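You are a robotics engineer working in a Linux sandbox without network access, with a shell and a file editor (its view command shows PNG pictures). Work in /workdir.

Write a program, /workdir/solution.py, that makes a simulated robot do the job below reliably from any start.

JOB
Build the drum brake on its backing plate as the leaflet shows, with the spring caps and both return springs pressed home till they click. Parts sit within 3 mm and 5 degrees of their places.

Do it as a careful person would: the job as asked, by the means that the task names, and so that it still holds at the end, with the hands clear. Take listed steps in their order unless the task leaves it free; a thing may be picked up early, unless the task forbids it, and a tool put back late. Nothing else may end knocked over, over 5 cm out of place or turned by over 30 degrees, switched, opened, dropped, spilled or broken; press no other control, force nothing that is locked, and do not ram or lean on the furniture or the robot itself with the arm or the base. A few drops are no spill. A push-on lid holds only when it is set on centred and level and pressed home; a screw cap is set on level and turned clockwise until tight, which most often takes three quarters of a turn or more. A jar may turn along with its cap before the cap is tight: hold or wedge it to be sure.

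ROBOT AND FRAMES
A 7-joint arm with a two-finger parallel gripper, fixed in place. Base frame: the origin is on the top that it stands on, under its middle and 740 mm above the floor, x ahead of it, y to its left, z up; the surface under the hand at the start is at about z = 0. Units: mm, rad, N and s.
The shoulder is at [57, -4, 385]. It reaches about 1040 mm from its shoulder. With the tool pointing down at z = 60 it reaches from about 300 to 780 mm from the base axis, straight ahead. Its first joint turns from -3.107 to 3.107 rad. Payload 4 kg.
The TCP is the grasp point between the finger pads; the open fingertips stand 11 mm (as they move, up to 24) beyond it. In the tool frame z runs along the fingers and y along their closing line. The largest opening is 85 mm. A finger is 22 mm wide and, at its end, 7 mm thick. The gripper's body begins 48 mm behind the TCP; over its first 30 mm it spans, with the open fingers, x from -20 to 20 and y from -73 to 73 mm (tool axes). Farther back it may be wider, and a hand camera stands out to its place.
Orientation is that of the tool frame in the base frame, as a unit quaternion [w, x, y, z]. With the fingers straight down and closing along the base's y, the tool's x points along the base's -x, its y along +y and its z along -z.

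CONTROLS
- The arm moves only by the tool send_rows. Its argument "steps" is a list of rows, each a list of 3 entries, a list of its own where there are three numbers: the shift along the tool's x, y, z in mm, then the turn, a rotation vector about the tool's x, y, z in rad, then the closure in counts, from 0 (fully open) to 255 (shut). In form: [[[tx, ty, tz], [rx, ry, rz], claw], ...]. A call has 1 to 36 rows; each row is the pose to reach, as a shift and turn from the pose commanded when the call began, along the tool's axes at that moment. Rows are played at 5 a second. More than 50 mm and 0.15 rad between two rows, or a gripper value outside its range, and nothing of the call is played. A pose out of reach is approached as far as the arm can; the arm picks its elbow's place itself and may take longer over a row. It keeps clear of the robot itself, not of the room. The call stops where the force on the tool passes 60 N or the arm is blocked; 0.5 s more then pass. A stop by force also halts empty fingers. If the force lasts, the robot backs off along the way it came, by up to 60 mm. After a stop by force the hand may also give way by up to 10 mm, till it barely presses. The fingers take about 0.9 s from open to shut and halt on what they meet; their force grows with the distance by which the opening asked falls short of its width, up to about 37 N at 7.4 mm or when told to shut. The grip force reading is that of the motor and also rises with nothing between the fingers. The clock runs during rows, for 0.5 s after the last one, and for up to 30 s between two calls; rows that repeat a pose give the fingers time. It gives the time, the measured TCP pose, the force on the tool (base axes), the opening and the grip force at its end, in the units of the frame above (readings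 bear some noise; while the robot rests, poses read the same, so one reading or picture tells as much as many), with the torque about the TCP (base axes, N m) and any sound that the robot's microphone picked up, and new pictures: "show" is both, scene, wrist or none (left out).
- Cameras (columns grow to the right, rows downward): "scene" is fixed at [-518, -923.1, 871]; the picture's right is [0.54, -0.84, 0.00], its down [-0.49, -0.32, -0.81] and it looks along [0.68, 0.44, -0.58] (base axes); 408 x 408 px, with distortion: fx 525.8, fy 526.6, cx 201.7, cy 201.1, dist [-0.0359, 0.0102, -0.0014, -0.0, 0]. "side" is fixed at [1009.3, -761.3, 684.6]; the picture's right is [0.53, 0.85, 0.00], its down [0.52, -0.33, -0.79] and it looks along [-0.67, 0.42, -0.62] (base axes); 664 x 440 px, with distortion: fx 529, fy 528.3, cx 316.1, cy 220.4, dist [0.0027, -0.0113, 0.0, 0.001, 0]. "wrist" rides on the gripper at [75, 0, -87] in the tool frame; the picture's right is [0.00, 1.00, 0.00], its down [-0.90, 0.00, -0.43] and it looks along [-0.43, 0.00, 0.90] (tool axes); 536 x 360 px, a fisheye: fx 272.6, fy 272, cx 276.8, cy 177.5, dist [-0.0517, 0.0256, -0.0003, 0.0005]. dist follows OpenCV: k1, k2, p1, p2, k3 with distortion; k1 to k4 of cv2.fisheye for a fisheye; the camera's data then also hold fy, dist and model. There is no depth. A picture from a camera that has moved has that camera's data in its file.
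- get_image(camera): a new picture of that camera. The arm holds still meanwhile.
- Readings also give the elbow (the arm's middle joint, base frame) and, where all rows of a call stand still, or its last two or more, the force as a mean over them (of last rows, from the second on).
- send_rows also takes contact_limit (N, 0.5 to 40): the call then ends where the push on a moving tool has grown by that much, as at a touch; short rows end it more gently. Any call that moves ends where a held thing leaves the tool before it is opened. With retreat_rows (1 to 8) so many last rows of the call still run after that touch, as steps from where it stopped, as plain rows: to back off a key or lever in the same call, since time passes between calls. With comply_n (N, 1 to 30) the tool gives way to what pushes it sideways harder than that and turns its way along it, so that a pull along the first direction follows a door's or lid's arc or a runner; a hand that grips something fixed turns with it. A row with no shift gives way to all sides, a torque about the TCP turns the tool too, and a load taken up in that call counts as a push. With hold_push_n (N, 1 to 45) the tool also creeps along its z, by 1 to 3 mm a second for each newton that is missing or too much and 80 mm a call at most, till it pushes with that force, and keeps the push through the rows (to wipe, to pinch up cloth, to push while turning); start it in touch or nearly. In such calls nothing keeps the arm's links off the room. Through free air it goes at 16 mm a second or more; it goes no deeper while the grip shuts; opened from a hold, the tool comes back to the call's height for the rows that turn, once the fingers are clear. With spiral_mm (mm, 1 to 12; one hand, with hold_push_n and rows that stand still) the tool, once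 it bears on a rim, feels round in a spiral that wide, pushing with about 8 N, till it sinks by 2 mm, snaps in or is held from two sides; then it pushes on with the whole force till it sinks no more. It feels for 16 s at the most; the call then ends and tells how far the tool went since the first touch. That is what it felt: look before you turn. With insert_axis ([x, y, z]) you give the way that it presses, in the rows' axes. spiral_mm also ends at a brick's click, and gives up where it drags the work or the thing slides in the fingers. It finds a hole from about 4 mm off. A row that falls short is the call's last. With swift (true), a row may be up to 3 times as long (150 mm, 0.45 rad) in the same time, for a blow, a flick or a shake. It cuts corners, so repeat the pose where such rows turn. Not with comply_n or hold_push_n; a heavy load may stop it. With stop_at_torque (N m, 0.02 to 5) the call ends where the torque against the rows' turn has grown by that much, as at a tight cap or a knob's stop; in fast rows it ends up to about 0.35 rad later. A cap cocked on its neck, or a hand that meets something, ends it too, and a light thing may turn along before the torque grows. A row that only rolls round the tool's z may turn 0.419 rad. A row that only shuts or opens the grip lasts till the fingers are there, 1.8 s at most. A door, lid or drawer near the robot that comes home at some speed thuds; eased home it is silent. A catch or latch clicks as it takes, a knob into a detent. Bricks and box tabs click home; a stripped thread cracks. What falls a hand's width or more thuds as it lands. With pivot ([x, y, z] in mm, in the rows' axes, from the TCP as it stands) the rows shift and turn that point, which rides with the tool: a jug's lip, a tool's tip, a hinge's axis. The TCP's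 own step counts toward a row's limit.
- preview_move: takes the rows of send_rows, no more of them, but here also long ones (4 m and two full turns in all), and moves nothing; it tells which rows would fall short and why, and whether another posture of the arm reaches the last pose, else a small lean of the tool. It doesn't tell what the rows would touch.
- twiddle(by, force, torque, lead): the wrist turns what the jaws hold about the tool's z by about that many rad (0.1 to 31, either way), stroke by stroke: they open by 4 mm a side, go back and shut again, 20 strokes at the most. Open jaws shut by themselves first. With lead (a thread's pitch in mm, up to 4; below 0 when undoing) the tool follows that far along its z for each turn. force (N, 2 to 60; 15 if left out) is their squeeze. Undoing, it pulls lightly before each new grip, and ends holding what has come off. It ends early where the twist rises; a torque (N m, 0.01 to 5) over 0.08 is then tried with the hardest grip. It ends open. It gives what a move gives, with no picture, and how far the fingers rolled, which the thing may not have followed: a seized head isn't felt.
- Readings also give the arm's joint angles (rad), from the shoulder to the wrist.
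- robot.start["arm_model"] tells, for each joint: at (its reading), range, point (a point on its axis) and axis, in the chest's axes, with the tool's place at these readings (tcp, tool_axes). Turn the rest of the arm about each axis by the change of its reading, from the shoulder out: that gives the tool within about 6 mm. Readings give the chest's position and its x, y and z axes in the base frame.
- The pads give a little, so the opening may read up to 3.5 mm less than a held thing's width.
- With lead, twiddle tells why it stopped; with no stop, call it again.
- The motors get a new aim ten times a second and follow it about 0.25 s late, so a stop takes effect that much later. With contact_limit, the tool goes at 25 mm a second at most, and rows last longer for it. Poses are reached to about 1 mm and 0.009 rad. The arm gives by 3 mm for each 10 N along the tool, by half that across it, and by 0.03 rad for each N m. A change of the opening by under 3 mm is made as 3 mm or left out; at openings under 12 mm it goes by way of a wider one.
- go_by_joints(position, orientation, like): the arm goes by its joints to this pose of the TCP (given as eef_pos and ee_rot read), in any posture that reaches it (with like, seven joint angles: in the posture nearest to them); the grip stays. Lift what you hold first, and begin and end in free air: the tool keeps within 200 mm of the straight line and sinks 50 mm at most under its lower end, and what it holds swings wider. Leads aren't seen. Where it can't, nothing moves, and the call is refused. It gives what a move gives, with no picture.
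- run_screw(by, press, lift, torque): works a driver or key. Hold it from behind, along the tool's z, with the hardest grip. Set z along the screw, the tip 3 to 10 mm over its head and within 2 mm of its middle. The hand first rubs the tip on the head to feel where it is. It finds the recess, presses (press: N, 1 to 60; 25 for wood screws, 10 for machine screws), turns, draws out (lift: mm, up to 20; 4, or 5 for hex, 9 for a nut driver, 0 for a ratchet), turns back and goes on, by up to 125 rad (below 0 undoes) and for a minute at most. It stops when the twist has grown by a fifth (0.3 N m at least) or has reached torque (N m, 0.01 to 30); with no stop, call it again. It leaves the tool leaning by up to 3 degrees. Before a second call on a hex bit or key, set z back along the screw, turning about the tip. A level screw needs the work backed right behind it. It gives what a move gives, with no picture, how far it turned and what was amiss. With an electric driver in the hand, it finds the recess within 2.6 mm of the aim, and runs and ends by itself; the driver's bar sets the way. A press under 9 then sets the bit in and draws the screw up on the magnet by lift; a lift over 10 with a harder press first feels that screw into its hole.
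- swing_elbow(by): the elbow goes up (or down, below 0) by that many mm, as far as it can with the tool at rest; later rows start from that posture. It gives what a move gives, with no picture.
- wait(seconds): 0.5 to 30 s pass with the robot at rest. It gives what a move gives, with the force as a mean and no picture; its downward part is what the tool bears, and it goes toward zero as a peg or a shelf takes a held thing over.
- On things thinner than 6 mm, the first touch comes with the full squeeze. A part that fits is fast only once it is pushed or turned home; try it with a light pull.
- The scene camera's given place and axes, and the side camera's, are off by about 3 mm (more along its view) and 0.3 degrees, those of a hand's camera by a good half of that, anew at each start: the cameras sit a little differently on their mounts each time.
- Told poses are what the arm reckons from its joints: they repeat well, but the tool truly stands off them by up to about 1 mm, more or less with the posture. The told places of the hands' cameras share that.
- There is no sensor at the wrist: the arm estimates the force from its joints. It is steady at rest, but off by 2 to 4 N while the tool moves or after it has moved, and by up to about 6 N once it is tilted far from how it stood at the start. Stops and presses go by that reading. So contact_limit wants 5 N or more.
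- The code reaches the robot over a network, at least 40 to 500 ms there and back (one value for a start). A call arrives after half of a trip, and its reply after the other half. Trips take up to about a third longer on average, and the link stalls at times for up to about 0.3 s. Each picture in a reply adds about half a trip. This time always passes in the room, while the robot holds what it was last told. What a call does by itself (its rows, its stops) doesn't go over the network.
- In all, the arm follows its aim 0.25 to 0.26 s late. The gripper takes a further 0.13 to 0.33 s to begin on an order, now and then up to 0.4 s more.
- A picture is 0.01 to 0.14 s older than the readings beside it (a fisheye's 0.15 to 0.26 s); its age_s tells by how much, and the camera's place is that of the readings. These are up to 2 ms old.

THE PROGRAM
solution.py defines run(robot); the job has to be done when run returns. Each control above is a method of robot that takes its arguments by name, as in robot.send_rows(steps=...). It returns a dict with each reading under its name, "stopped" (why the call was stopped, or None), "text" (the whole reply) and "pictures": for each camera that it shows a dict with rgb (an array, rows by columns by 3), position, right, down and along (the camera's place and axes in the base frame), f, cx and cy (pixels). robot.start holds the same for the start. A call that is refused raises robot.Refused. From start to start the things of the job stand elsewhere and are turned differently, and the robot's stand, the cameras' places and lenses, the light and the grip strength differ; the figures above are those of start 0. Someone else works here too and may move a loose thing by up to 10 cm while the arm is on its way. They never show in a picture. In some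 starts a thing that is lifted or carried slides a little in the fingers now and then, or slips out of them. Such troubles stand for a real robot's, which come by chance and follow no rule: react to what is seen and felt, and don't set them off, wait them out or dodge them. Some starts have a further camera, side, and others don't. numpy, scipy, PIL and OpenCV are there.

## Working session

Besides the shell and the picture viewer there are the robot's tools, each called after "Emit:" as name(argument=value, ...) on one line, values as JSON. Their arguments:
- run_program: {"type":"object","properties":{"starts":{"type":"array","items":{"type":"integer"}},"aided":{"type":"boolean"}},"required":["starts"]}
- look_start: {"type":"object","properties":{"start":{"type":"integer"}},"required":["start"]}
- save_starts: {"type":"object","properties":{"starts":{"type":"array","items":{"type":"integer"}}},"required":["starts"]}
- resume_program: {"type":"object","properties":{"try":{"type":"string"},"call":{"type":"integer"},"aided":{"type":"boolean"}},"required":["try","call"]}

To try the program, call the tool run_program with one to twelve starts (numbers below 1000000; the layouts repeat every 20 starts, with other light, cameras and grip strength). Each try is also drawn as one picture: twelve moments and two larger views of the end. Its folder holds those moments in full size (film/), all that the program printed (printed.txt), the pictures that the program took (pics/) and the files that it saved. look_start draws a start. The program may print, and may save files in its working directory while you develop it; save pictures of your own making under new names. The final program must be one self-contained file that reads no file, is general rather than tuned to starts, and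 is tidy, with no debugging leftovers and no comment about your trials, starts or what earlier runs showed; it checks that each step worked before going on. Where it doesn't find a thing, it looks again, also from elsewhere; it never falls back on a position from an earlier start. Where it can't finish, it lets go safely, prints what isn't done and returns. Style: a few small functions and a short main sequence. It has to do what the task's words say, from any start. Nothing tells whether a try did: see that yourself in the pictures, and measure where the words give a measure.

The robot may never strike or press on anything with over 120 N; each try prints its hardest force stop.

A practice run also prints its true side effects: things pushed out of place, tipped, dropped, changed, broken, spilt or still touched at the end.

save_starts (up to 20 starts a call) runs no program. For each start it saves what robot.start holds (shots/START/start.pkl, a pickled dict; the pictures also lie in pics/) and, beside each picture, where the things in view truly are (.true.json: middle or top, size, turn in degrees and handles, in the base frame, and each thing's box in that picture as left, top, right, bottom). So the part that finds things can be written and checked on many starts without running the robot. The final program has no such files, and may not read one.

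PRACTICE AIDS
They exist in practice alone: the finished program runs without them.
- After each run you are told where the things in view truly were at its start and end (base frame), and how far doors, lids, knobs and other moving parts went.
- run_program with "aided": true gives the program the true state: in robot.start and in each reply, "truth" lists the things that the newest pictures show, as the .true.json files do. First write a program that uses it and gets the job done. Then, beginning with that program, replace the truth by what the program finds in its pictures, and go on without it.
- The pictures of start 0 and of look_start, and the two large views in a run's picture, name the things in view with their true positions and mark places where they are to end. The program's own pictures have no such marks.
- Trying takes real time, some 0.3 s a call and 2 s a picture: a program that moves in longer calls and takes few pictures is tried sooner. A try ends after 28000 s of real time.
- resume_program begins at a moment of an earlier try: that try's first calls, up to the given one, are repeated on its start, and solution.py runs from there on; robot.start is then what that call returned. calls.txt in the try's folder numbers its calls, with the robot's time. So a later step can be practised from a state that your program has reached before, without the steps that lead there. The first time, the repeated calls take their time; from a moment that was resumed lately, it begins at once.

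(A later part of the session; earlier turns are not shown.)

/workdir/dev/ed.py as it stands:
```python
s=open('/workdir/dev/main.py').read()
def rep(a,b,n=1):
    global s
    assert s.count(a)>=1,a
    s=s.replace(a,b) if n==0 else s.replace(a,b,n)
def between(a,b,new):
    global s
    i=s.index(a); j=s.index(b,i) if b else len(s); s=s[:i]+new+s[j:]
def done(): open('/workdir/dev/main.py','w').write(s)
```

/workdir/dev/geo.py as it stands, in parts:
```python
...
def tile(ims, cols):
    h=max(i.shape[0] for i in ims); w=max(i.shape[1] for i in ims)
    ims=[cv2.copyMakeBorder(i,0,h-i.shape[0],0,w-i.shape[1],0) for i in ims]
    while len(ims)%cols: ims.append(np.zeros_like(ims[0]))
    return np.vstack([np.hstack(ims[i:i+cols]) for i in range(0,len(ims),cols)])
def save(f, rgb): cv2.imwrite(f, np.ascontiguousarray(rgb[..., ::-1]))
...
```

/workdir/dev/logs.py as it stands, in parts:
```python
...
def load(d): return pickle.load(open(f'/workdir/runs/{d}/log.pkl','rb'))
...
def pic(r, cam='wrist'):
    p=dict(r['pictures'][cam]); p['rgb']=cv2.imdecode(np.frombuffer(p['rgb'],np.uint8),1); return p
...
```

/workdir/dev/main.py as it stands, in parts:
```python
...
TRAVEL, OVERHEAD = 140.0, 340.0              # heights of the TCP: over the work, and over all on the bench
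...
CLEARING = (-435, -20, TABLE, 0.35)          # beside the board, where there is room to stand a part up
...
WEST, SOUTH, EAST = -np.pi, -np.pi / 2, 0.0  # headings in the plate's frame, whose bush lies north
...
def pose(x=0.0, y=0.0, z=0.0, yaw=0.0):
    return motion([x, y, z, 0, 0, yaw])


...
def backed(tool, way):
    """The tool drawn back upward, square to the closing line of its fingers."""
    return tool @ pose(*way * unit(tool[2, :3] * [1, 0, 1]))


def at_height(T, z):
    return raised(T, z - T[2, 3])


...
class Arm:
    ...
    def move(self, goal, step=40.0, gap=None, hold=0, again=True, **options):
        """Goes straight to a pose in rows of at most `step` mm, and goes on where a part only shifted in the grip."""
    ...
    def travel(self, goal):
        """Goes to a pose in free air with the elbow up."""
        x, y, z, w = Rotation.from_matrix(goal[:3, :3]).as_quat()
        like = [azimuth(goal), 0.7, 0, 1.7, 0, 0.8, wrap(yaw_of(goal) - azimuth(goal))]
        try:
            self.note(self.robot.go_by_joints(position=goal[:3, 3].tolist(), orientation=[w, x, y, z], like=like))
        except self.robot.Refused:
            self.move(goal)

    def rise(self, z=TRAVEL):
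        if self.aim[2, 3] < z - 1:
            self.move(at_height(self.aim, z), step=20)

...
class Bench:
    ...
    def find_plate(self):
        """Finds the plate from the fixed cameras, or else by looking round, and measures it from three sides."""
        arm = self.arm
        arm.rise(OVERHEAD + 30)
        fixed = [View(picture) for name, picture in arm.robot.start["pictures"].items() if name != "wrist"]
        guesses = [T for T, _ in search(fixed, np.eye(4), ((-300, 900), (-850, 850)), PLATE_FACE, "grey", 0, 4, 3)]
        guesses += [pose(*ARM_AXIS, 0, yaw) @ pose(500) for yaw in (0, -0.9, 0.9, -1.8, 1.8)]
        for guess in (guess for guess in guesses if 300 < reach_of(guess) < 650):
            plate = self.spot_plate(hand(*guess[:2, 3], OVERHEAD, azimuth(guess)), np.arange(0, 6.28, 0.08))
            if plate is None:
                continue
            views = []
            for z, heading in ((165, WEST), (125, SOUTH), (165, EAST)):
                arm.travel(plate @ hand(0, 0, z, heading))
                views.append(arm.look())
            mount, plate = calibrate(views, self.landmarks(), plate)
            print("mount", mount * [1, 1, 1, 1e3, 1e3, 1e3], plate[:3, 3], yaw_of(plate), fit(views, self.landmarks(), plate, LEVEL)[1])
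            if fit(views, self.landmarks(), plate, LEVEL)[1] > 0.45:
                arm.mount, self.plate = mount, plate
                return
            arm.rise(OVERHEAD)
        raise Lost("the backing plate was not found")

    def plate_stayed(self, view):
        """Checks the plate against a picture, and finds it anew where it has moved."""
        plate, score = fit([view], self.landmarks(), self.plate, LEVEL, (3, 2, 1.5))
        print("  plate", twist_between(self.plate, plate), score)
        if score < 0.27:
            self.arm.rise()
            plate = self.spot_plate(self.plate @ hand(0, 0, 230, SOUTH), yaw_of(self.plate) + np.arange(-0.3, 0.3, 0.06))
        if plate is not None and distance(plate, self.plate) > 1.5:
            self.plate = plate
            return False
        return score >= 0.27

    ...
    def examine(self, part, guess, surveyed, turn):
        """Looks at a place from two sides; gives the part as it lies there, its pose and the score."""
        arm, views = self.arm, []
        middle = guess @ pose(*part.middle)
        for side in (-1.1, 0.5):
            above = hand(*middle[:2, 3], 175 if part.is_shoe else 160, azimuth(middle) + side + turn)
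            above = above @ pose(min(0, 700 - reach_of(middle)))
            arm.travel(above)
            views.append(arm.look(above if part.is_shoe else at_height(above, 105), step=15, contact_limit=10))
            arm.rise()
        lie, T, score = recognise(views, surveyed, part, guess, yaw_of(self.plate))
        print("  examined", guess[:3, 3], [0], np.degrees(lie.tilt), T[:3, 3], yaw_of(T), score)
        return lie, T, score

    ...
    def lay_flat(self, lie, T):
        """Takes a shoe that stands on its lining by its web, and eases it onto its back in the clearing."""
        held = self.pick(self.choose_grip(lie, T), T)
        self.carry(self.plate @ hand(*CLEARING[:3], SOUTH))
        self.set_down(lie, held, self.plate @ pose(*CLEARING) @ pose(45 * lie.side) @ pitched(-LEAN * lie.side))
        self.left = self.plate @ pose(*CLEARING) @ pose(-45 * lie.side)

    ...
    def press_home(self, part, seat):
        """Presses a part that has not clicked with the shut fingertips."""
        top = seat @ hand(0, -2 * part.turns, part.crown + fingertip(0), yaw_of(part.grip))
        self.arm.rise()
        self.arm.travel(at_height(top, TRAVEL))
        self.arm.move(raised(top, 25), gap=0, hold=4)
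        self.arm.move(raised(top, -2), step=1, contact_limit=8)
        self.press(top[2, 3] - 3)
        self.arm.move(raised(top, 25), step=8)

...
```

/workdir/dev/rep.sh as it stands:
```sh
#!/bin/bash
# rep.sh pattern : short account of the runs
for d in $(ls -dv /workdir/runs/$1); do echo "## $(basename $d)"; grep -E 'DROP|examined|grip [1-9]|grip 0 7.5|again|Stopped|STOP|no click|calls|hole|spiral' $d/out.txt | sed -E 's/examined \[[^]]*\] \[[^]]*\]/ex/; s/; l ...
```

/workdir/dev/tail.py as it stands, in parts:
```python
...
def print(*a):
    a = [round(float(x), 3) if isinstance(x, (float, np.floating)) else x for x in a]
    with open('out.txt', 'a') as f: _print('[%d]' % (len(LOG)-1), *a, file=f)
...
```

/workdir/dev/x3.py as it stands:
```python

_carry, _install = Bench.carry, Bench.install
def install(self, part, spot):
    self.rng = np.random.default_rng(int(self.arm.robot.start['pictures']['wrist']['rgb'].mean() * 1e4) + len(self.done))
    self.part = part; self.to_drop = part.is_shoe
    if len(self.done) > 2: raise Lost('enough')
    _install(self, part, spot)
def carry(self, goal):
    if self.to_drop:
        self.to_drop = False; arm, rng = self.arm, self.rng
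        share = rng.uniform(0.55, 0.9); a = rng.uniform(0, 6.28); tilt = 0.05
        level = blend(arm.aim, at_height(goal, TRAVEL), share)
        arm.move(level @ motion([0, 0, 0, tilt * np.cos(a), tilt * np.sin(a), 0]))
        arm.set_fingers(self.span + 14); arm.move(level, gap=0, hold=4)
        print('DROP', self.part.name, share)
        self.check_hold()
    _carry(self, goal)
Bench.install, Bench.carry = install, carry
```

```bash
cd /workdir; dev/rep.sh '018*'; sed -n '/DROP trailing/,$p' runs/018_start58/out.txt | cut -c1-150 | head -50
```

```text
## 018_start57
[25] DROP brake cam 0.769
[25] brake cam: it slipped out of the fingers
[38] ex 180.0 [ 407.52 -261.03 22.76] -2.417 0.391
[44] ex 104.0 [ 400.45 -259.28 9.8 ] -2.665 0.489
[46] brake cam: it is no longer where it lay
[60] ex 104.0 [ 399.98 -263.24 16.48] -2.665 0.544
[79] ex 104.0 [ -65.29 -366.02 -17.52] 0.415 0.843
[98] ex 0.0 [ -64.63 -365.7 -0. ] -2.829 0.615
[151] Stopped: enough. Not fitted: anchor pin, anchor pin, steady spring, steady spring, spring cap, spring cap, return spring, re
[155] calls 156 real 711.627 cpu 80.978
## 018_start58
[45] DROP leading shoe 0.613
[45] leading shoe: it slipped out of the fingers
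[56] ex 0.0 [403.49 275.32 45.79] 1.483 0.59
[56] grip 0 7.5 20 [-96.5 0. 19. ] -1.571 0
[85] DROP trailing shoe 0.663
[85] trailing shoe: it slipped out of the fingers
[96] ex 0.0 [396.64 366.14 53. ] 1.516 0.973
[96] grip 0 7.5 20 [96.5 0. 19. ] -1.571 0
[109] Stopped: enough. Not fitted: anchor pin, anchor pin, steady spring, steady spring, spring cap, spring cap, return spring, re
[113] calls 114 real 643.55 cpu 107.748
## 018_start61
[25] DROP brake cam 0.711
[25] brake cam: it slipped out of the fingers
[38] ex 104.0 [279.23 393.39 -5.52] 2.855 0.824
[57] ex 104.0 [ 416.19 -115.08 -17.52] 1.895 0.828
[75] ex 0.0 [ 415.48 -114.42 -0. ] -1.273 0.766
[124] DROP trailing shoe 0.958
[124] trailing shoe: it slipped out of the fingers
[135] ex 90.0 [391.48 415.56 41.33] 1.718 0.567
[139] ex 90.0 [385.07 415.17 38.52] 1.7 0.612
[159] ex 0.0 [ 414.83 -172.64 0. ] 1.468 0.939
[172] Stopped: enough. Not fitted: anchor pin, anchor pin, steady spring, steady spring, spring cap, spring cap, return spring, re
[176] calls 177 real 880.336 cpu 128.59
[85] DROP trailing shoe 0.663
[85] trailing shoe: it slipped out of the fingers; looking again
[92]   sighted [([396.0, 375.0, 39.0], 0.59), ([374.0, 373.0, 4.0], 0.28), ([331.0, 506.0, 16.0], 0.21), ([304.0, 473.0, 52.0], 0.18), ([281.0, 467.0,
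[96]   examined [396.26 375.46  39.5 ] [0] 0.0 [396.64 366.14  53.  ] 1.516 0.973
[96]   grip 0 7.5 20 [96.5  0.  19. ] -1.571 0
[98]   seen [396.74 366.33  52.92] 1.515 0.994 0.212
[99]   at [396.54 366.32  52.91] 0.959 -0.071
[100]   gap 7.2
[104]   in hand [ 0.54  0.64  0.24  0.01  0.   -0.01] 0.912
[104]   plate [-0.1  -0.45  0.   -0.   -0.   -0.01] 0.549
[106]   touch [-0.31  0.51  0.64] -2.1
[109]   placed [ 0.43 -0.07  0.    0.   -0.    0.  ] 0.971
[109] == anchor pin
[109] Stopped: enough. Not fitted: anchor pin, anchor pin, steady spring, steady spring, spring cap, spring cap, return spring, return spring
[113] calls 114 real 643.55 cpu 107.748
```

```bash
cd /workdir; sed -n '/DROP trailing/,$p' runs/018_start61/out.txt | cut -c1-170 | head -50; cd dev; cat sh.py; python - <<'EOF'
from logs import *
L,F=load('018_start61')
for i in range(135,160):
    r=L[i]['reply']; t=[t for t in r.get('truth',[]) if 'trailing' in t['name']]
    print(i,L[i]['where'][-4:][::-1][1:],np.array(r['eef_pos']),r['finger_gap'],r['contact_force'],r.get('heard'),bool(r.get('pictures')),t and (t[0]['centre'],t[0].get('tilt')))
EOF
```

```text
[124] DROP trailing shoe 0.958
[124] trailing shoe: it slipped out of the fingers; looking again
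[131]   sighted [([350.0, 327.0, 51.0], 0.26), ([320.0, 471.0, 51.0], 0.24), ([416.0, 321.0, 16.0], 0.23), ([362.0, 445.0, 15.0], 0.22), ([383.0, 348.0, 27.0], 0.2)]
[135]   examined [350.01 326.8   51.5 ] [0] 90.0 [391.48 415.56  41.33] 1.718 0.567
[139]   examined [319.97 470.79  51.5 ] [0] 90.0 [385.07 415.17  38.52] 1.7 0.612
[139]   grip 0 3 20 [ 0. 25. 22.] -1.571 0
[141]   seen [383.63 414.97  38.35] 1.732 0.686 1.462
[142]   seen [376.12 413.69  37.44] 1.72 0.665 7.617
[143]   seen [374.06 413.4   37.21] 1.717 0.734 2.073
[144]   seen [373.51 413.36  37.16] 1.716 0.738 0.558
[145]   at [374.05 413.19  37.14] 0.825 0.171
[146]   gap 2.8
[152]   touch [-0.24 -0.81  2.75] -3.7
[159]   examined [ 431.09 -157.44    0.  ] [0] 0.0 [ 414.83 -172.64    0.  ] 1.468 0.939
[159]   grip 0 39 12.0 [81.  0.  7.] -1.571 0
[161]   seen [ 414.5  -172.54    0.  ] 1.467 0.949 0.341
[162]   at [ 414.55 -172.82   -0.  ] 0.914 -0.321
[163]   gap 39.2
[167]   in hand [ 0.22 -0.14  0.23  0.    0.    0.  ] 0.878
[167]   plate [-0.13 -0.02  0.   -0.   -0.   -0.  ] 0.564
[169]   touch [1.14 0.14 0.05] -0.5
[172]   placed [ 0.46 -0.58  0.    0.   -0.   -0.  ] 0.983
[172] == anchor pin
[172] Stopped: enough. Not fitted: anchor pin, anchor pin, steady spring, steady spring, spring cap, spring cap, return spring, return spring
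[176] calls 177 real 880.336 cpu 128.59
from logs import *
# usage: sh.py dir i j ... : whole pictures; prints calls
d=sys.argv[1]; L,F=load(d); ims=[]
for a in sys.argv[2:]:
    i=int(a); e=L[i]; r=e['reply']
    print(i,e['where'][:3],np.array(r['eef_pos']),np.array(r['contact_force']),r['finger_gap'],r.get('stopped'),np.array(r['joint angles']))
    if r.get('pictures'):
        im=pic(r)['rgb'].copy(); cv2.putText(im,str(i),(5,20),0,.6,(255,255,0),2); ims.append(im)
geo.save('/workdir/pics/a0.png',geo.tile(ims,3))
135 ['install:945', 'locate:723', 'examine:696'] [354.6 375.6 175.4] 84.4 [-1.4, 1.4, 1.4] None True ([382.0, 403.0, 84.0], 75)
136 ['install:945', 'locate:723', 'examine:695'] [310.7 421.8 175. ] 84.4 [0.0, -0.4, 0.1] None False ([382.0, 403.0, 84.0], 75)
137 ['install:945', 'locate:723', 'examine:696'] [310.7 421.7 174.9] 84.4 [-0.1, 0.3, 0.4] None True ([382.0, 403.0, 84.0], 75)
138 ['install:945', 'locate:723', 'examine:695'] [310.2 421.8 175.2] 84.4 [0.3, 0.2, 0.5] None False ([382.0, 403.0, 84.0], 75)
139 ['install:945', 'locate:723', 'examine:696'] [310.2 421.7 175.1] 84.4 [0.3, 0.2, 0.5] None True ([382.0, 403.0, 84.0], 75)
140 ['install:947', 'set_right:905', 'lay_flat:894'] [359.7 385.9 158.5] 84.4 [-1.3, 1.6, 0.6] None False ([382.0, 403.0, 84.0], 75)
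141 ['install:947', 'set_right:905', 'lay_flat:894'] [357.9 386.  123.1] 22.8 [1.1, 0.6, 1.8] None True ([382.0, 403.0, 84.0], 75)
142 ['install:947', 'set_right:905', 'lay_flat:894'] [357.7 385.5 123.1] 23.2 [0.3, 1.8, 1.3] None True ([382.0, 403.0, 84.0], 75)
143 ['install:947', 'set_right:905', 'lay_flat:894'] [349.8 384.1 122.7] 23.2 [1.6, -0.2, 1.5] None True ([382.0, 403.0, 84.0], 75)
144 ['install:947', 'set_right:905', 'lay_flat:894'] [347.8 384.1 122.3] 23.2 [1.4, -0.8, -0.5] None True ([382.0, 403.0, 84.0], 75)
145 ['install:947', 'set_right:905', 'lay_flat:894'] [345.7 396.1  78.9] 23.2 [-0.2, -0.1, 1.9] None True ([382.0, 403.0, 84.0], 75)
146 ['install:947', 'set_right:905', 'lay_flat:894'] [345.8 396.4  79.2] 2.8 [-0.1, 0.7, 2.3] None False ([382.0, 401.0, 84.0], 74)
147 ['install:947', 'set_right:905', 'lay_flat:894'] [345.3 396.5  98.9] 2.8 [-0.9, -0.7, -2.1] None False ([382.0, 401.0, 104.0], 74)
148 ['install:947', 'set_right:905', 'lay_flat:894'] [345.8 397.  140. ] 2.8 [0.7, 0.7, -2.9] None False ([382.0, 401.0, 145.0], 74)
149 ['install:947', 'set_right:905', 'lay_flat:895'] [ 415.1 -115.3  141.1] 2.8 [0.5, 1.9, -1.9] None False ([453.0, -115.0, 142.0], 90)
150 ['install:947', 'set_right:905', 'lay_flat:896'] [ 388.9 -116.5  140.4] 2.8 [1.3, -1.3, -4.5] None False ([424.0, -104.0, 141.0], 38)
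151 ['install:947', 'set_right:905', 'lay_flat:896'] [ 389.1 -116.2   48. ] 2.8 [0.3, 0.1, -3.5] None False ([425.0, -104.0, 49.0], 38)
152 ['install:947', 'set_right:905', 'lay_flat:896'] [ 388.9 -116.9   39.9] 2.8 [-0.7, -1.2, -3.7] None False ([425.0, -105.0, 41.0], 38)
153 ['install:947', 'set_right:905', 'lay_flat:896'] [ 388.8 -116.9   39.9] 2.8 [-0.9, -1.3, -1.7] None False ([424.0, -105.0, 41.0], 38)
154 ['install:947', 'set_right:905', 'lay_flat:896'] [ 389.5 -116.2   39.7] 10.0 [-0.4, -1.2, -2.5] None False ([424.0, -110.0, 34.0], 25)
155 ['install:947', 'set_right:905', 'lay_flat:896'] [ 395.8 -135.1   55.2] 10.0 [0.4, -0.1, -2.6] None False ([423.0, -114.0, 34.0], 26)
156 ['install:945', 'locate:723', 'examine:695'] [ 418.2 -109.9  175.1] 10.0 [-1.1, 0.6, 0.2] None False ([417.0, -119.0, 15.0], 0)
157 ['install:945', 'locate:723', 'examine:696'] [ 417.4 -109.1  175. ] 10.0 [0.1, -0.3, 0.5] None True ([417.0, -119.0, 15.0], 0)
158 ['install:945', 'locate:723', 'examine:695'] [ 417.9 -109.6  175. ] 10.0 [-0.6, 1.9, -1.1] None False ([417.0, -119.0, 15.0], 0)
159 ['install:945', 'locate:723', 'examine:696'] [ 417.9 -109.5  175.1] 10.0 [-0.7, 1.8, -1.2] None True ([417.0, -119.0, 15.0], 0)
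```

```bash
cd /workdir/dev; cat > /tmp/e.py <<'EOF'
import sys; sys.path.insert(0,'/workdir/dev')
from ed import *
rep('''        """Goes to a pose in free air with the elbow up."""
''','''        """Lifts the hand clear and goes to a pose in free air with the elbow up."""
        self.rise()
''')
rep('''            self.arm.rise()
            plate = self.spot_plate''','''            plate = self.spot_plate''')
rep('''step=15, contact_limit=10))
            arm.rise()
''','''step=15, contact_limit=10))
''')
rep('''        self.arm.rise()
        self.arm.travel(at_height(top, TRAVEL))''','''        self.arm.travel(at_height(top, TRAVEL))''')
rep('''        self.left = self.plate @ pose(*CLEARING) @ pose(-45''','''        self.arm.move(backed(self.arm.aim, 50), step=8)
        self.left = self.plate @ pose(*CLEARING) @ pose(-45''')
rep("((165, WEST), (125, SOUTH), (165, EAST))","((165, WEST), (125, SOUTH), (165, EAST))")
done()
EOF
python /tmp/e.py; cd ..; cat dev/main.py dev/tail.py dev/x3.py > solution.py; python -c "import solution"
```

```text
(no output)
```

Emit:
run_program(starts=[65,66,67,68,69,70], aided=true)

```text
start 65: the program ran to its end; ended at 454 s after 129 calls; force stops 0; side effects: none; picture: runs/019_start65/film.png
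truly, at the start (base frame, mm): brake cam middle [310.0, 625.0, 30.0], turned 90.0 degrees; leading brakeshoe middle [402.0, 129.0, 27.0], turned 90.0 degrees; anchor pin middle [370.0, 600.0, 26.0], turned 90.0 degrees; steady spring middle [310.0, 40.0, 20.0], turned 90.0 degrees; trailing brakeshoe middle [403.0, 511.0, 27.0], turned 90.0 degrees; anchor pin middle [370.0, 652.0, 26.0], turned 90.0 degrees; steady spring middle [310.0, -12.0, 20.0], turned 90.0 degrees; spring cap middle [367.0, 40.0, 17.0], turned 90.0 degrees; return spring middle [472.0, 15.0, 25.0], turned 180.0 degrees; spring cap middle [367.0, -12.0, 17.0], turned 90.0 degrees; return spring middle [472.0, 625.0, 25.0], turned 180.0 degrees; backing plate middle [395.0, 320.0, 47.0], turned 90.0 degrees; brake board middle [405.0, 320.0, 12.0], turned 90.0 degrees; brake leaflet middle [117.0, 359.0, 133.0], turned 92.0 degrees
truly, at the end (base frame, mm): brake cam middle [317.0, 320.0, 53.0], turned 90.0 degrees; leading brakeshoe middle [393.0, 267.0, 51.0], turned 90.0 degrees; anchor pin middle [370.0, 600.0, 26.0], turned 90.0 degrees; steady spring middle [310.0, 40.0, 20.0], turned 90.0 degrees; trailing brakeshoe middle [393.0, 373.0, 51.0], turned 90.0 degrees; anchor pin middle [370.0, 652.0, 26.0], turned 90.0 degrees; steady spring middle [310.0, -12.0, 20.0], turned 90.0 degrees; spring cap middle [367.0, 40.0, 17.0], turned 90.0 degrees; return spring middle [472.0, 15.0, 25.0], turned 180.0 degrees; spring cap middle [367.0, -12.0, 17.0], turned 90.0 degrees; return spring middle [472.0, 625.0, 25.0], turned 180.0 degrees; backing plate middle [395.0, 320.0, 47.0], turned 90.0 degrees; brake board middle [405.0, 320.0, 12.0], turned 90.0 degrees; brake leaflet middle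 [117.0, 359.0, 133.0], turned 92.0 degrees

start 66: the program ran to its end; ended at 487 s after 129 calls; force stops 0; side effects: none; picture: runs/019_start66/film.png
truly, at the start (base frame, mm): brake cam middle [675.0, -260.0, 30.0], turned 0.0 degrees; leading brakeshoe middle [179.0, -352.0, 27.0], turned 0.0 degrees; anchor pin middle [650.0, -320.0, 26.0], turned 0.0 degrees; steady spring middle [90.0, -260.0, 20.0], turned 0.0 degrees; trailing brakeshoe middle [561.0, -352.0, 27.0], turned 0.0 degrees; anchor pin middle [702.0, -320.0, 26.0], turned 0.0 degrees; steady spring middle [38.0, -260.0, 20.0], turned 0.0 degrees; spring cap middle [90.0, -317.0, 17.0], turned 0.0 degrees; return spring middle [65.0, -422.0, 25.0], turned 90.0 degrees; spring cap middle [38.0, -317.0, 17.0], turned 0.0 degrees; return spring middle [675.0, -422.0, 25.0], turned 90.0 degrees; backing plate middle [370.0, -345.0, 47.0], turned 0.0 degrees; brake board middle [370.0, -355.0, 12.0], turned 0.0 degrees; brake leaflet middle [409.0, -92.0, 133.0], turned 2.0 degrees
truly, at the end (base frame, mm): brake cam middle [370.0, -267.0, 53.0], turned -1.0 degrees; leading brakeshoe middle [318.0, -342.0, 51.0], turned 0.0 degrees; anchor pin middle [650.0, -320.0, 26.0], turned 0.0 degrees; steady spring middle [90.0, -260.0, 20.0], turned 0.0 degrees; trailing brakeshoe middle [423.0, -342.0, 51.0], turned 0.0 degrees; anchor pin middle [702.0, -320.0, 26.0], turned 0.0 degrees; steady spring middle [38.0, -260.0, 20.0], turned 0.0 degrees; spring cap middle [90.0, -317.0, 17.0], turned 0.0 degrees; return spring middle [65.0, -422.0, 25.0], turned 90.0 degrees; spring cap middle [38.0, -317.0, 17.0], turned 0.0 degrees; return spring middle [675.0,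 -422.0, 25.0], turned 90.0 degrees; backing plate middle [370.0, -345.0, 47.0], turned 0.0 degrees; brake board middle [370.0, -355.0, 12.0], turned 0.0 degrees; brake leaflet middle [409.0, -92.0, 133.0], turned 2.0 degrees

start 67: the program ran to its end; ended at 453 s after 130 calls; force stops 0; side effects: none; picture: runs/019_start67/film.png
truly, at the start (base frame, mm): brake cam middle [675.0, -260.0, 30.0], turned 0.0 degrees; leading brakeshoe middle [179.0, -352.0, 27.0], turned 0.0 degrees; anchor pin middle [650.0, -320.0, 26.0], turned 0.0 degrees; steady spring middle [90.0, -260.0, 20.0], turned 0.0 degrees; trailing brakeshoe middle [560.0, -353.0, 27.0], turned 0.0 degrees; anchor pin middle [702.0, -320.0, 26.0], turned 0.0 degrees; steady spring middle [38.0, -260.0, 20.0], turned 0.0 degrees; spring cap middle [90.0, -317.0, 17.0], turned 0.0 degrees; return spring middle [65.0, -422.0, 25.0], turned 90.0 degrees; spring cap middle [38.0, -317.0, 17.0], turned 0.0 degrees; return spring middle [675.0, -422.0, 25.0], turned 90.0 degrees; brake leaflet middle [351.0, -57.0, 133.0], turned -9.0 degrees; backing plate middle [370.0, -345.0, 47.0], turned 0.0 degrees
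truly, at the end (base frame, mm): brake cam middle [370.0, -267.0, 53.0], turned 0.0 degrees; leading brakeshoe middle [317.0, -343.0, 51.0], turned 0.0 degrees; anchor pin middle [650.0, -320.0, 26.0], turned 0.0 degrees; steady spring middle [90.0, -260.0, 20.0], turned 0.0 degrees; trailing brakeshoe middle [423.0, -342.0, 51.0], turned 0.0 degrees; anchor pin middle [702.0, -320.0, 26.0], turned 0.0 degrees; steady spring middle [38.0, -260.0, 20.0], turned 0.0 degrees; spring cap middle [90.0, -317.0, 17.0], turned 0.0 degrees; return spring middle [65.0, -422.0, 25.0], turned 90.0 degrees; spring cap middle [38.0, -317.0, 17.0], turned 0.0 degrees; return spring middle [675.0, -422.0, 25.0], turned 90.0 degrees; backing plate middle [370.0, -345.0, 47.0], turned 0.0 degrees; brake board middle [370.0, -355.0, 12.0], turned 0.0 degrees; brake leaflet middle [351.0, -57.0, 133.0], turned -9.0 degrees

start 68: the program ran to its end; ended at 441 s after 124 calls; force stops 0; side effects: none; picture: runs/019_start68/film.png
truly, at the start (base frame, mm): brake cam middle [310.0, 625.0, 30.0], turned 90.0 degrees; leading brakeshoe middle [402.0, 129.0, 27.0], turned 90.0 degrees; anchor pin middle [370.0, 600.0, 26.0], turned 90.0 degrees; steady spring middle [310.0, 40.0, 20.0], turned 90.0 degrees; trailing brakeshoe middle [403.0, 511.0, 27.0], turned 90.0 degrees; anchor pin middle [370.0, 652.0, 26.0], turned 90.0 degrees; steady spring middle [310.0, -12.0, 20.0], turned 90.0 degrees; spring cap middle [367.0, 40.0, 17.0], turned 90.0 degrees; return spring middle [472.0, 15.0, 25.0], turned 180.0 degrees; spring cap middle [367.0, -12.0, 17.0], turned 90.0 degrees; return spring middle [472.0, 625.0, 25.0], turned 180.0 degrees; backing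 plate middle [395.0, 320.0, 47.0], turned 90.0 degrees; brake leaflet middle [130.0, 385.0, 133.0], turned 86.0 degrees; brake board middle [405.0, 320.0, 12.0], turned 90.0 degrees
truly, at the end (base frame, mm): brake cam middle [317.0, 320.0, 53.0], turned 90.0 degrees; leading brakeshoe middle [393.0, 267.0, 51.0], turned 90.0 degrees; anchor pin middle [370.0, 600.0, 26.0], turned 90.0 degrees; steady spring middle [310.0, 40.0, 20.0], turned 90.0 degrees; trailing brakeshoe middle [393.0, 373.0, 51.0], turned 90.0 degrees; anchor pin middle [370.0, 652.0, 26.0], turned 90.0 degrees; steady spring middle [310.0, -12.0, 20.0], turned 90.0 degrees; spring cap middle [367.0, 40.0, 17.0], turned 90.0 degrees; return spring middle [472.0, 15.0, 25.0], turned 180.0 degrees; spring cap middle [367.0, -12.0, 17.0], turned 90.0 degrees; return spring middle [472.0, 625.0, 25.0], turned 180.0 degrees; backing plate middle [395.0, 320.0, 47.0], turned 90.0 degrees; brake board middle [405.0, 320.0, 12.0], turned 90.0 degrees; brake leaflet middle [130.0, 385.0, 133.0], turned 86.0 degrees

start 69: the program ran to its end; ended at 562 s after 154 calls; force stops 0; side effects: none; picture: runs/019_start69/film.png
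truly, at the start (base frame, mm): brake cam middle [675.0, -260.0, 30.0], turned 0.0 degrees; leading brakeshoe middle [179.0, -352.0, 27.0], turned 0.0 degrees; anchor pin middle [650.0, -320.0, 26.0], turned 0.0 degrees; steady spring middle [90.0, -260.0, 20.0], turned 0.0 degrees; trailing brakeshoe middle [560.0, -353.0, 27.0], turned 0.0 degrees; anchor pin middle [702.0, -320.0, 26.0], turned 0.0 degrees; steady spring middle [38.0, -260.0, 20.0], turned 0.0 degrees; spring cap middle [90.0, -317.0, 17.0], turned 0.0 degrees; return spring middle [65.0, -422.0, 25.0], turned 90.0 degrees; spring cap middle [38.0, -317.0, 17.0], turned 0.0 degrees; return spring middle [675.0, -422.0, 25.0], turned 90.0 degrees; brake leaflet middle [445.0, -57.0, 133.0], turned -8.0 degrees; backing plate middle [370.0, -345.0, 47.0], turned 0.0 degrees; brake board middle [370.0, -355.0, 12.0], turned 0.0 degrees
truly, at the end (base frame, mm): brake cam middle [369.0, -267.0, 53.0], turned 1.0 degrees; leading brakeshoe middle [316.0, -342.0, 51.0], turned 0.0 degrees; anchor pin middle [650.0, -320.0, 26.0], turned 0.0 degrees; steady spring middle [90.0, -260.0, 20.0], turned 0.0 degrees; trailing brakeshoe middle [423.0, -348.0, 56.0], turned -1.0 degrees; anchor pin middle [702.0, -320.0, 26.0], turned 0.0 degrees; steady spring middle [38.0, -260.0, 20.0], turned 0.0 degrees; spring cap middle [90.0, -317.0, 17.0], turned 0.0 degrees; return spring middle [65.0, -422.0, 25.0], turned 90.0 degrees; spring cap middle [38.0, -317.0, 17.0], turned 0.0 degrees; return spring middle [675.0, -422.0, 25.0], turned 90.0 degrees; backing plate middle [370.0, -345.0, 47.0], turned 0.0 degrees; brake board middle [370.0, -355.0, 12.0], turned 0.0 degrees; brake leaflet middle [445.0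, -57.0, 133.0], turned -8.0 degrees

start 70: the program ran to its end; ended at 497 s after 107 calls; force stops 0; side effects: none; picture: runs/019_start70/film.png
truly, at the start (base frame, mm): brake cam middle [675.0, -260.0, 30.0], turned 0.0 degrees; leading brakeshoe middle [179.0, -352.0, 27.0], turned 0.0 degrees; anchor pin middle [650.0, -320.0, 26.0], turned 0.0 degrees; steady spring middle [90.0, -260.0, 20.0], turned 0.0 degrees; trailing brakeshoe middle [561.0, -352.0, 27.0], turned 0.0 degrees; anchor pin middle [702.0, -320.0, 26.0], turned 0.0 degrees; steady spring middle [38.0, -260.0, 20.0], turned 0.0 degrees; spring cap middle [90.0, -317.0, 17.0], turned 0.0 degrees; return spring middle [65.0, -422.0, 25.0], turned 90.0 degrees; spring cap middle [38.0, -317.0, 17.0], turned 0.0 degrees; return spring middle [675.0, -422.0, 25.0], turned 90.0 degrees; brake leaflet middle [439.0, -71.0, 133.0], turned 7.0 degrees; backing plate middle [370.0, -345.0, 47.0], turned 0.0 degrees; brake board middle [370.0, -355.0, 12.0], turned 0.0 degrees
truly, at the end (base frame, mm): brake cam middle [370.0, -267.0, 53.0], turned 0.0 degrees; leading brakeshoe middle [212.0, -348.0, 59.0], turned 92.0 degrees; anchor pin middle [650.0, -320.0, 26.0], turned 0.0 degrees; steady spring middle [90.0, -260.0, 20.0], turned 0.0 degrees; trailing brakeshoe middle [561.0, -352.0, 27.0], turned 0.0 degrees; anchor pin middle [702.0, -320.0, 26.0], turned 0.0 degrees; steady spring middle [38.0, -260.0, 20.0], turned 0.0 degrees; spring cap middle [90.0, -317.0, 17.0], turned 0.0 degrees; return spring middle [65.0, -422.0, 25.0], turned 90.0 degrees; spring cap middle [38.0, -317.0, 17.0], turned 0.0 degrees; return spring middle [675.0, -422.0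, 25.0], turned 90.0 degrees
```

```bash
cd /workdir; dev/rep.sh '019*' 110 | grep -v -E 'slipped|calls'; sed -n '/DROP trailing/,$p' runs/019_start69/out.txt | cut -c1-170 | head -50;  sed -n '/DROP lead/,$p' runs/019_start70/out.txt | cut -c1-200 | head -30
```

```text
## 019_start65
[46] DROP leading shoe 0.694
[57] ex 0.0 [393.49 282.78 25.69] 1.6 0.935
[57] grip 0 7.5 20 [-96.5 0. 19. ] -1.571 0
[79] trailing shoe: it is no longer where it lay
[91] ex 0.0 [362.71 427.77 12. ] 1.606 0.969
[100] DROP trailing shoe 0.873
[111] ex 0.0 [394.65 339.49 93.6 ] 1.532 0.945
[111] grip 0 7.5 20 [96.5 0. 19. ] -1.571 0
[124] Stopped: enough. Not fitted: anchor pin, anchor pin, steady spring, steady spring, spring cap, spring ca
## 019_start66
[39] leading shoe: it is no longer where it lay
[51] ex 0.0 [ 210.75 -409.5 12. ] -0.012 0.938
[60] DROP leading shoe 0.669
[71] ex 0.0 [ 315.06 -357.61 34.38] 0.055 0.792
[71] grip 0 7.5 20 [-96.5 0. 19. ] -1.571 0
[101] DROP trailing shoe 0.629
[112] ex 0.0 [ 415.17 -339.72 52.38] -0.135 0.988
[112] grip 0 7.5 20 [96.5 0. 19. ] -1.571 0
[125] Stopped: enough. Not fitted: anchor pin, anchor pin, steady spring, steady spring, spring cap, spring ca
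## 019_start67
[40] leading shoe: it is no longer where it lay
[52] ex 0.0 [ 205.04 -403.21 12. ] -0.026 0.915
[61] DROP leading shoe 0.775
[72] ex 0.0 [ 327.3 -350.42 54.6 ] 0.07 0.802
[72] grip 0 7.5 20 [-96.5 0. 19. ] -1.571 0
[102] DROP trailing shoe 0.693
[113] ex 0.0 [ 416.03 -346.52 51.71] 0.029 0.967
[113] grip 0 7.5 20 [96.5 0. 19. ] -1.571 0
[126] Stopped: enough. Not fitted: anchor pin, anchor pin, steady spring, steady spring, spring cap, spring ca
## 019_start68
[46] DROP leading shoe 0.66
[57] ex 0.0 [401.48 273.99 46.71] 1.544 0.754
[57] grip 0 7.5 20 [-96.5 0. 19. ] -1.571 0
[61] leading shoe: the fingers did not get round it
[66] ex 0.0 [401.07 274.19 46.84] 1.543 0.789
[66] grip 1 7.5 20 [-90.65 -33.09 19. ] -1.221 0
[96] DROP trailing shoe 0.697
[107] ex 0.0 [383.79 364.61 52.18] 1.45 0.992
[107] grip 0 7.5 20 [96.5 0. 19. ] -1.571 0
[120] Stopped: enough. Not fitted: anchor pin, anchor pin, steady spring, steady spring, spring cap, spring ca
## 019_start69
[46] DROP leading shoe 0.594
[57] ex 0.0 [ 315.52 -348.77 35.8 ] -0.007 0.756
[57] grip 0 7.5 20 [-96.5 0. 19. ] -1.571 0
[87] DROP trailing shoe 0.833
[98] ex 0.0 [ 611.6 -328.02 12. ] -2.914 0.738
[100] trailing shoe: it is no longer where it lay
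[112] ex 0.0 [ 647.81 -391.82 12. ] -2.874 0.735
[129] spiral [ 1.51 -0.8 1.93] 0
[137] ex 0.0 [ 369.18 -346.24 46.98] -0.008 0.727
[137] grip 0 7.5 20 [90.65 33.09 19. ] -1.221 0
[150] Stopped: enough. Not fitted: anchor pin, anchor pin, steady spring, steady spring, spring cap, spring ca
## 019_start70
[45] DROP leading shoe 0.707
[56] ex 90.0 [ 195.34 -338.64 12.88] -0.001 0.301
[60] ex 90.0 [ 193.18 -352.21 16.09] -0.144 0.275
[64] ex 90.0 [ 227.56 -347.77 43.52] 0.191 0.242
[75] ex 90.0 [ 197.69 -347.09 8.52] -0.302 0.306
[79] ex 90.0 [ 196.8 -283.08 31.21] 0.027 0.395
[83] ex 90.0 [ 196.27 -372.16 15.92] -0.141 0.288
[94] ex 0.0 [-155.35 -277.53 67.75] -2.59 0.116
[98] ex 0.0 [ 7.64 -174.97 65.76] -2.167 0.287
[102] ex 0.0 [ -27.24 -191.89 75.59] -2.105 0.23
[102] Stopped: the leading shoe was not found. Not fitted: leading shoe, trailing shoe, anchor pin, anchor pin
[87] DROP trailing shoe 0.833
[87] trailing shoe: it slipped out of the fingers; looking again
[94]   sighted [([608.0, -327.0, 16.0], 0.6), ([470.0, -368.0, 16.0], 0.26), ([473.0, -395.0, 28.0], 0.21), ([541.0, -453.0, 16.0], 0.17), ([491.0, -257.0, 16.0], 0.17)]
[98]   examined [ 608.19 -327.09   15.5 ] [0] 0.0 [ 611.6  -328.02   12.  ] -2.914 0.738
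[98]   grip 0 39 12.0 [81.  0.  7.] -1.571 0
[100]   seen [ 612.65 -329.03   12.  ] -2.824 0.054 1.456
[100] trailing shoe: it is no longer where it lay; looking again
[108]   sighted [([646.0, -393.0, 16.0], 0.63), ([565.0, -521.0, 16.0], 0.24), ([589.0, -525.0, -8.0], 0.22), ([518.0, -476.0, 16.0], 0.18), ([625.0, -545.0, 16.0], 0.17)
[112]   examined [ 645.7  -393.09   15.5 ] [0] 0.0 [ 647.81 -391.82   12.  ] -2.874 0.735
[112]   grip 0 39 12.0 [81.  0.  7.] -1.571 0
[114]   seen [ 647.71 -391.53   12.  ] -2.872 0.721 0.307
[115]   at [ 647.78 -391.57   12.  ] 0.739 0.38
[116]   gap 39.2
[120]   in hand [ 0.81 -1.47 -0.07 -0.03 -0.01  0.  ] 0.731
[120]   plate [-1.16 -0.19 -0.   -0.    0.    0.01] 0.26
[123] plate [ 370.04 -346.09    0.  ] 0.001 0.487
[126]   in hand [-0.34  1.72  0.11  0.04  0.01 -0.01] 0.665
[126]   plate [-0.14  0.01  0.   -0.    0.   -0.  ] 0.474
[128]   touch [ 0.11 -0.3   4.53] 0.1
[129]   spiral [ 1.51 -0.8   1.93] 0
[132]   placed [ 0.17  2.98  0.    0.   -0.   -0.02] 0.475
[137]   examined [ 370.9  -345.43   39.82] [0] 0.0 [ 369.18 -346.24   46.98] -0.008 0.727
[137]   grip 0 7.5 20 [90.65 33.09 19.  ] -1.221 0
[139]   seen [ 369.2  -346.47   46.99] -0.001 0.751 0.236
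[140]   at [ 369.17 -346.89   47.01] 0.678 0.028
[141]   gap 7.8
[145]   in hand [ 0.36 -0.38  0.72  0.01 -0.01 -0.  ] 0.74
[145]   plate [-0.    0.23  0.   -0.   -0.   -0.  ] 0.5
[147]   touch [0.69 0.06 1.07] 0.8
[150]   placed [-0.4   2.44  0.   -0.   -0.   -0.03] 0.454
[150] == anchor pin
[150] Stopped: enough. Not fitted: anchor pin, anchor pin, steady spring, steady spring, spring cap, spring cap, return spring, return spring
[154] calls 155 real 945.976 cpu 172.406
[45] DROP leading shoe 0.707
[45] leading shoe: it slipped out of the fingers; looking again
[52]   sighted [([138.0, -359.0, 3.0], 0.27), ([135.0, -307.0, 15.0], 0.24), ([278.0, -296.0, 3.0], 0.22), ([278.0, -338.0, -9.0], 0.2), ([162.0, -361.0, 51.0], 0.2)]
[56]   examined [ 138.43 -359.21    3.5 ] [0] 90.0 [ 195.34 -338.64   12.88] -0.001 0.301
[60]   examined [ 135.45 -306.71   15.5 ] [0] 90.0 [ 193.18 -352.21   16.09] -0.144 0.275
[64]   examined [ 277.95 -296.26    3.5 ] [0] 90.0 [ 227.56 -347.77   43.52] 0.191 0.242
[71]   sighted [([138.0, -359.0, 3.0], 0.27), ([135.0, -307.0, 15.0], 0.25), ([279.0, -305.0, 3.0], 0.22), ([278.0, -332.0, -9.0], 0.21), ([162.0, -361.0, 51.0], 0.21)]
[75]   examined [ 138.43 -359.21    3.5 ] [0] 90.0 [ 197.69 -347.09    8.52] -0.302 0.306
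[79]   examined [ 135.45 -306.71   15.5 ] [0] 90.0 [ 196.8  -283.08   31.21] 0.027 0.395
[83]   examined [ 279.45 -305.26    3.5 ] [0] 90.0 [ 196.27 -372.16   15.92] -0.141 0.288
[90]   sighted [([-147.0, -275.0, 51.0], 0.41), ([9.0, -199.0, 51.0], 0.39), ([-69.0, -197.0, 51.0], 0.38), ([819.0, -197.0, 52.0], 0.36), ([819.0, -287.0, 52.0], 0.35)]
[94]   examined [-146.54 -275.1    51.49] [0] 0.0 [-155.35 -277.53   67.75] -2.59 0.116
[98]   examined [   9.49 -198.66   51.49] [0] 0.0 [   7.64 -174.97   65.76] -2.167 0.287
[102]   examined [ -68.51 -197.13   51.49] [0] 0.0 [ -27.24 -191.89   75.59] -2.105 0.23
[102] Stopped: the leading shoe was not found. Not fitted: leading shoe, trailing shoe, anchor pin, anchor pin, steady spring, steady spring, spring cap, spring cap, return spring, return spring
[105] calls 106 real 868.492 cpu 240.335
```

```bash
cd /workdir/dev; python - <<'EOF'
from logs import *
L,F=load('019_start69')
for i in (112,120,123,126,129,132,145,147,150,154):
    r=L[i]['reply']; t=[t for t in r.get('truth',[]) if 'shoe' in t['name'] or 'plate' in t['name'] or 'cam' in t['name']]
    print(i,[(x['centre'],x['yaw'],x.get('tilt')) for x in t])
L2,F2=load('019_start70')
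print([t for t in L2[56]['reply']['truth'] if 'lead' in t['name']])
ims=[]
for LL,ii in ((L,(112,120,126,132,145,150)),(L2,(48,54,56))):
    for i in ii:
        im=pic(LL[i]['reply'])['rgb'].copy(); cv2.putText(im,str(i),(5,20),0,.6,(255,255,0),2); ims.append(im)
geo.save('/workdir/pics/a0.png',geo.tile(ims,3))
EOF
```

```text
112 [([370.0, -268.0, 53.0], 0.0, 0), ([317.0, -342.0, 51.0], 0.0, 0), ([596.0, -403.0, 27.0], -165.0, 180), ([370.0, -345.0, 47.0], 0.0, 0)]
120 [([370.0, -268.0, 53.0], 0.0, 0), ([317.0, -342.0, 51.0], 0.0, 0), ([514.0, -356.0, 124.0], -93.0, 180), ([370.0, -345.0, 47.0], 0.0, 0)]
123 [([370.0, -268.0, 53.0], 0.0, 0), ([317.0, -342.0, 51.0], 0.0, 0), ([342.0, -348.0, 215.0], 0.0, 180), ([370.0, -345.0, 47.0], 0.0, 0)]
126 [([370.0, -268.0, 53.0], 0.0, 0), ([317.0, -342.0, 51.0], 0.0, 0), ([422.0, -348.0, 96.0], -1.0, 178), ([370.0, -345.0, 47.0], 0.0, 0)]
129 [([369.0, -267.0, 53.0], 1.0, 0), ([317.0, -342.0, 51.0], 0.0, 0), ([423.0, -348.0, 56.0], -1.0, 175), ([370.0, -345.0, 47.0], 0.0, 0)]
132 [([369.0, -267.0, 53.0], 1.0, 0), ([317.0, -342.0, 51.0], 0.0, 0), ([423.0, -348.0, 56.0], -1.0, 175), ([370.0, -345.0, 47.0], 0.0, 0)]
145 [([369.0, -267.0, 53.0], 0.0, 0), ([317.0, -342.0, 51.0], 0.0, 0), ([422.0, -348.0, 98.0], 0.0, 179), ([370.0, -345.0, 47.0], 0.0, 0)]
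147 [([369.0, -267.0, 53.0], 1.0, 0), ([316.0, -342.0, 51.0], 0.0, 0), ([422.0, -348.0, 56.0], -1.0, 176), ([370.0, -345.0, 47.0], 0.0, 0)]
150 [([369.0, -267.0, 53.0], 1.0, 0), ([316.0, -342.0, 51.0], 0.0, 0), ([423.0, -348.0, 56.0], -1.0, 174), ([370.0, -345.0, 47.0], 0.0, 0)]
154 [([369.0, -267.0, 53.0], 1.0, 0), ([316.0, -342.0, 51.0], 0.0, 0), ([423.0, -348.0, 56.0], -1.0, 174), ([370.0, -345.0, 47.0], 0.0, 0)]
[{'name': 'leading brakeshoe', 'centre': [212.0, -348.0, 59.0], 'size': [95.0, 183.0, 30.0], 'yaw': 92.0, 'tilt': 90, 'foot_top_z': [10.0, 109.0]}]
```

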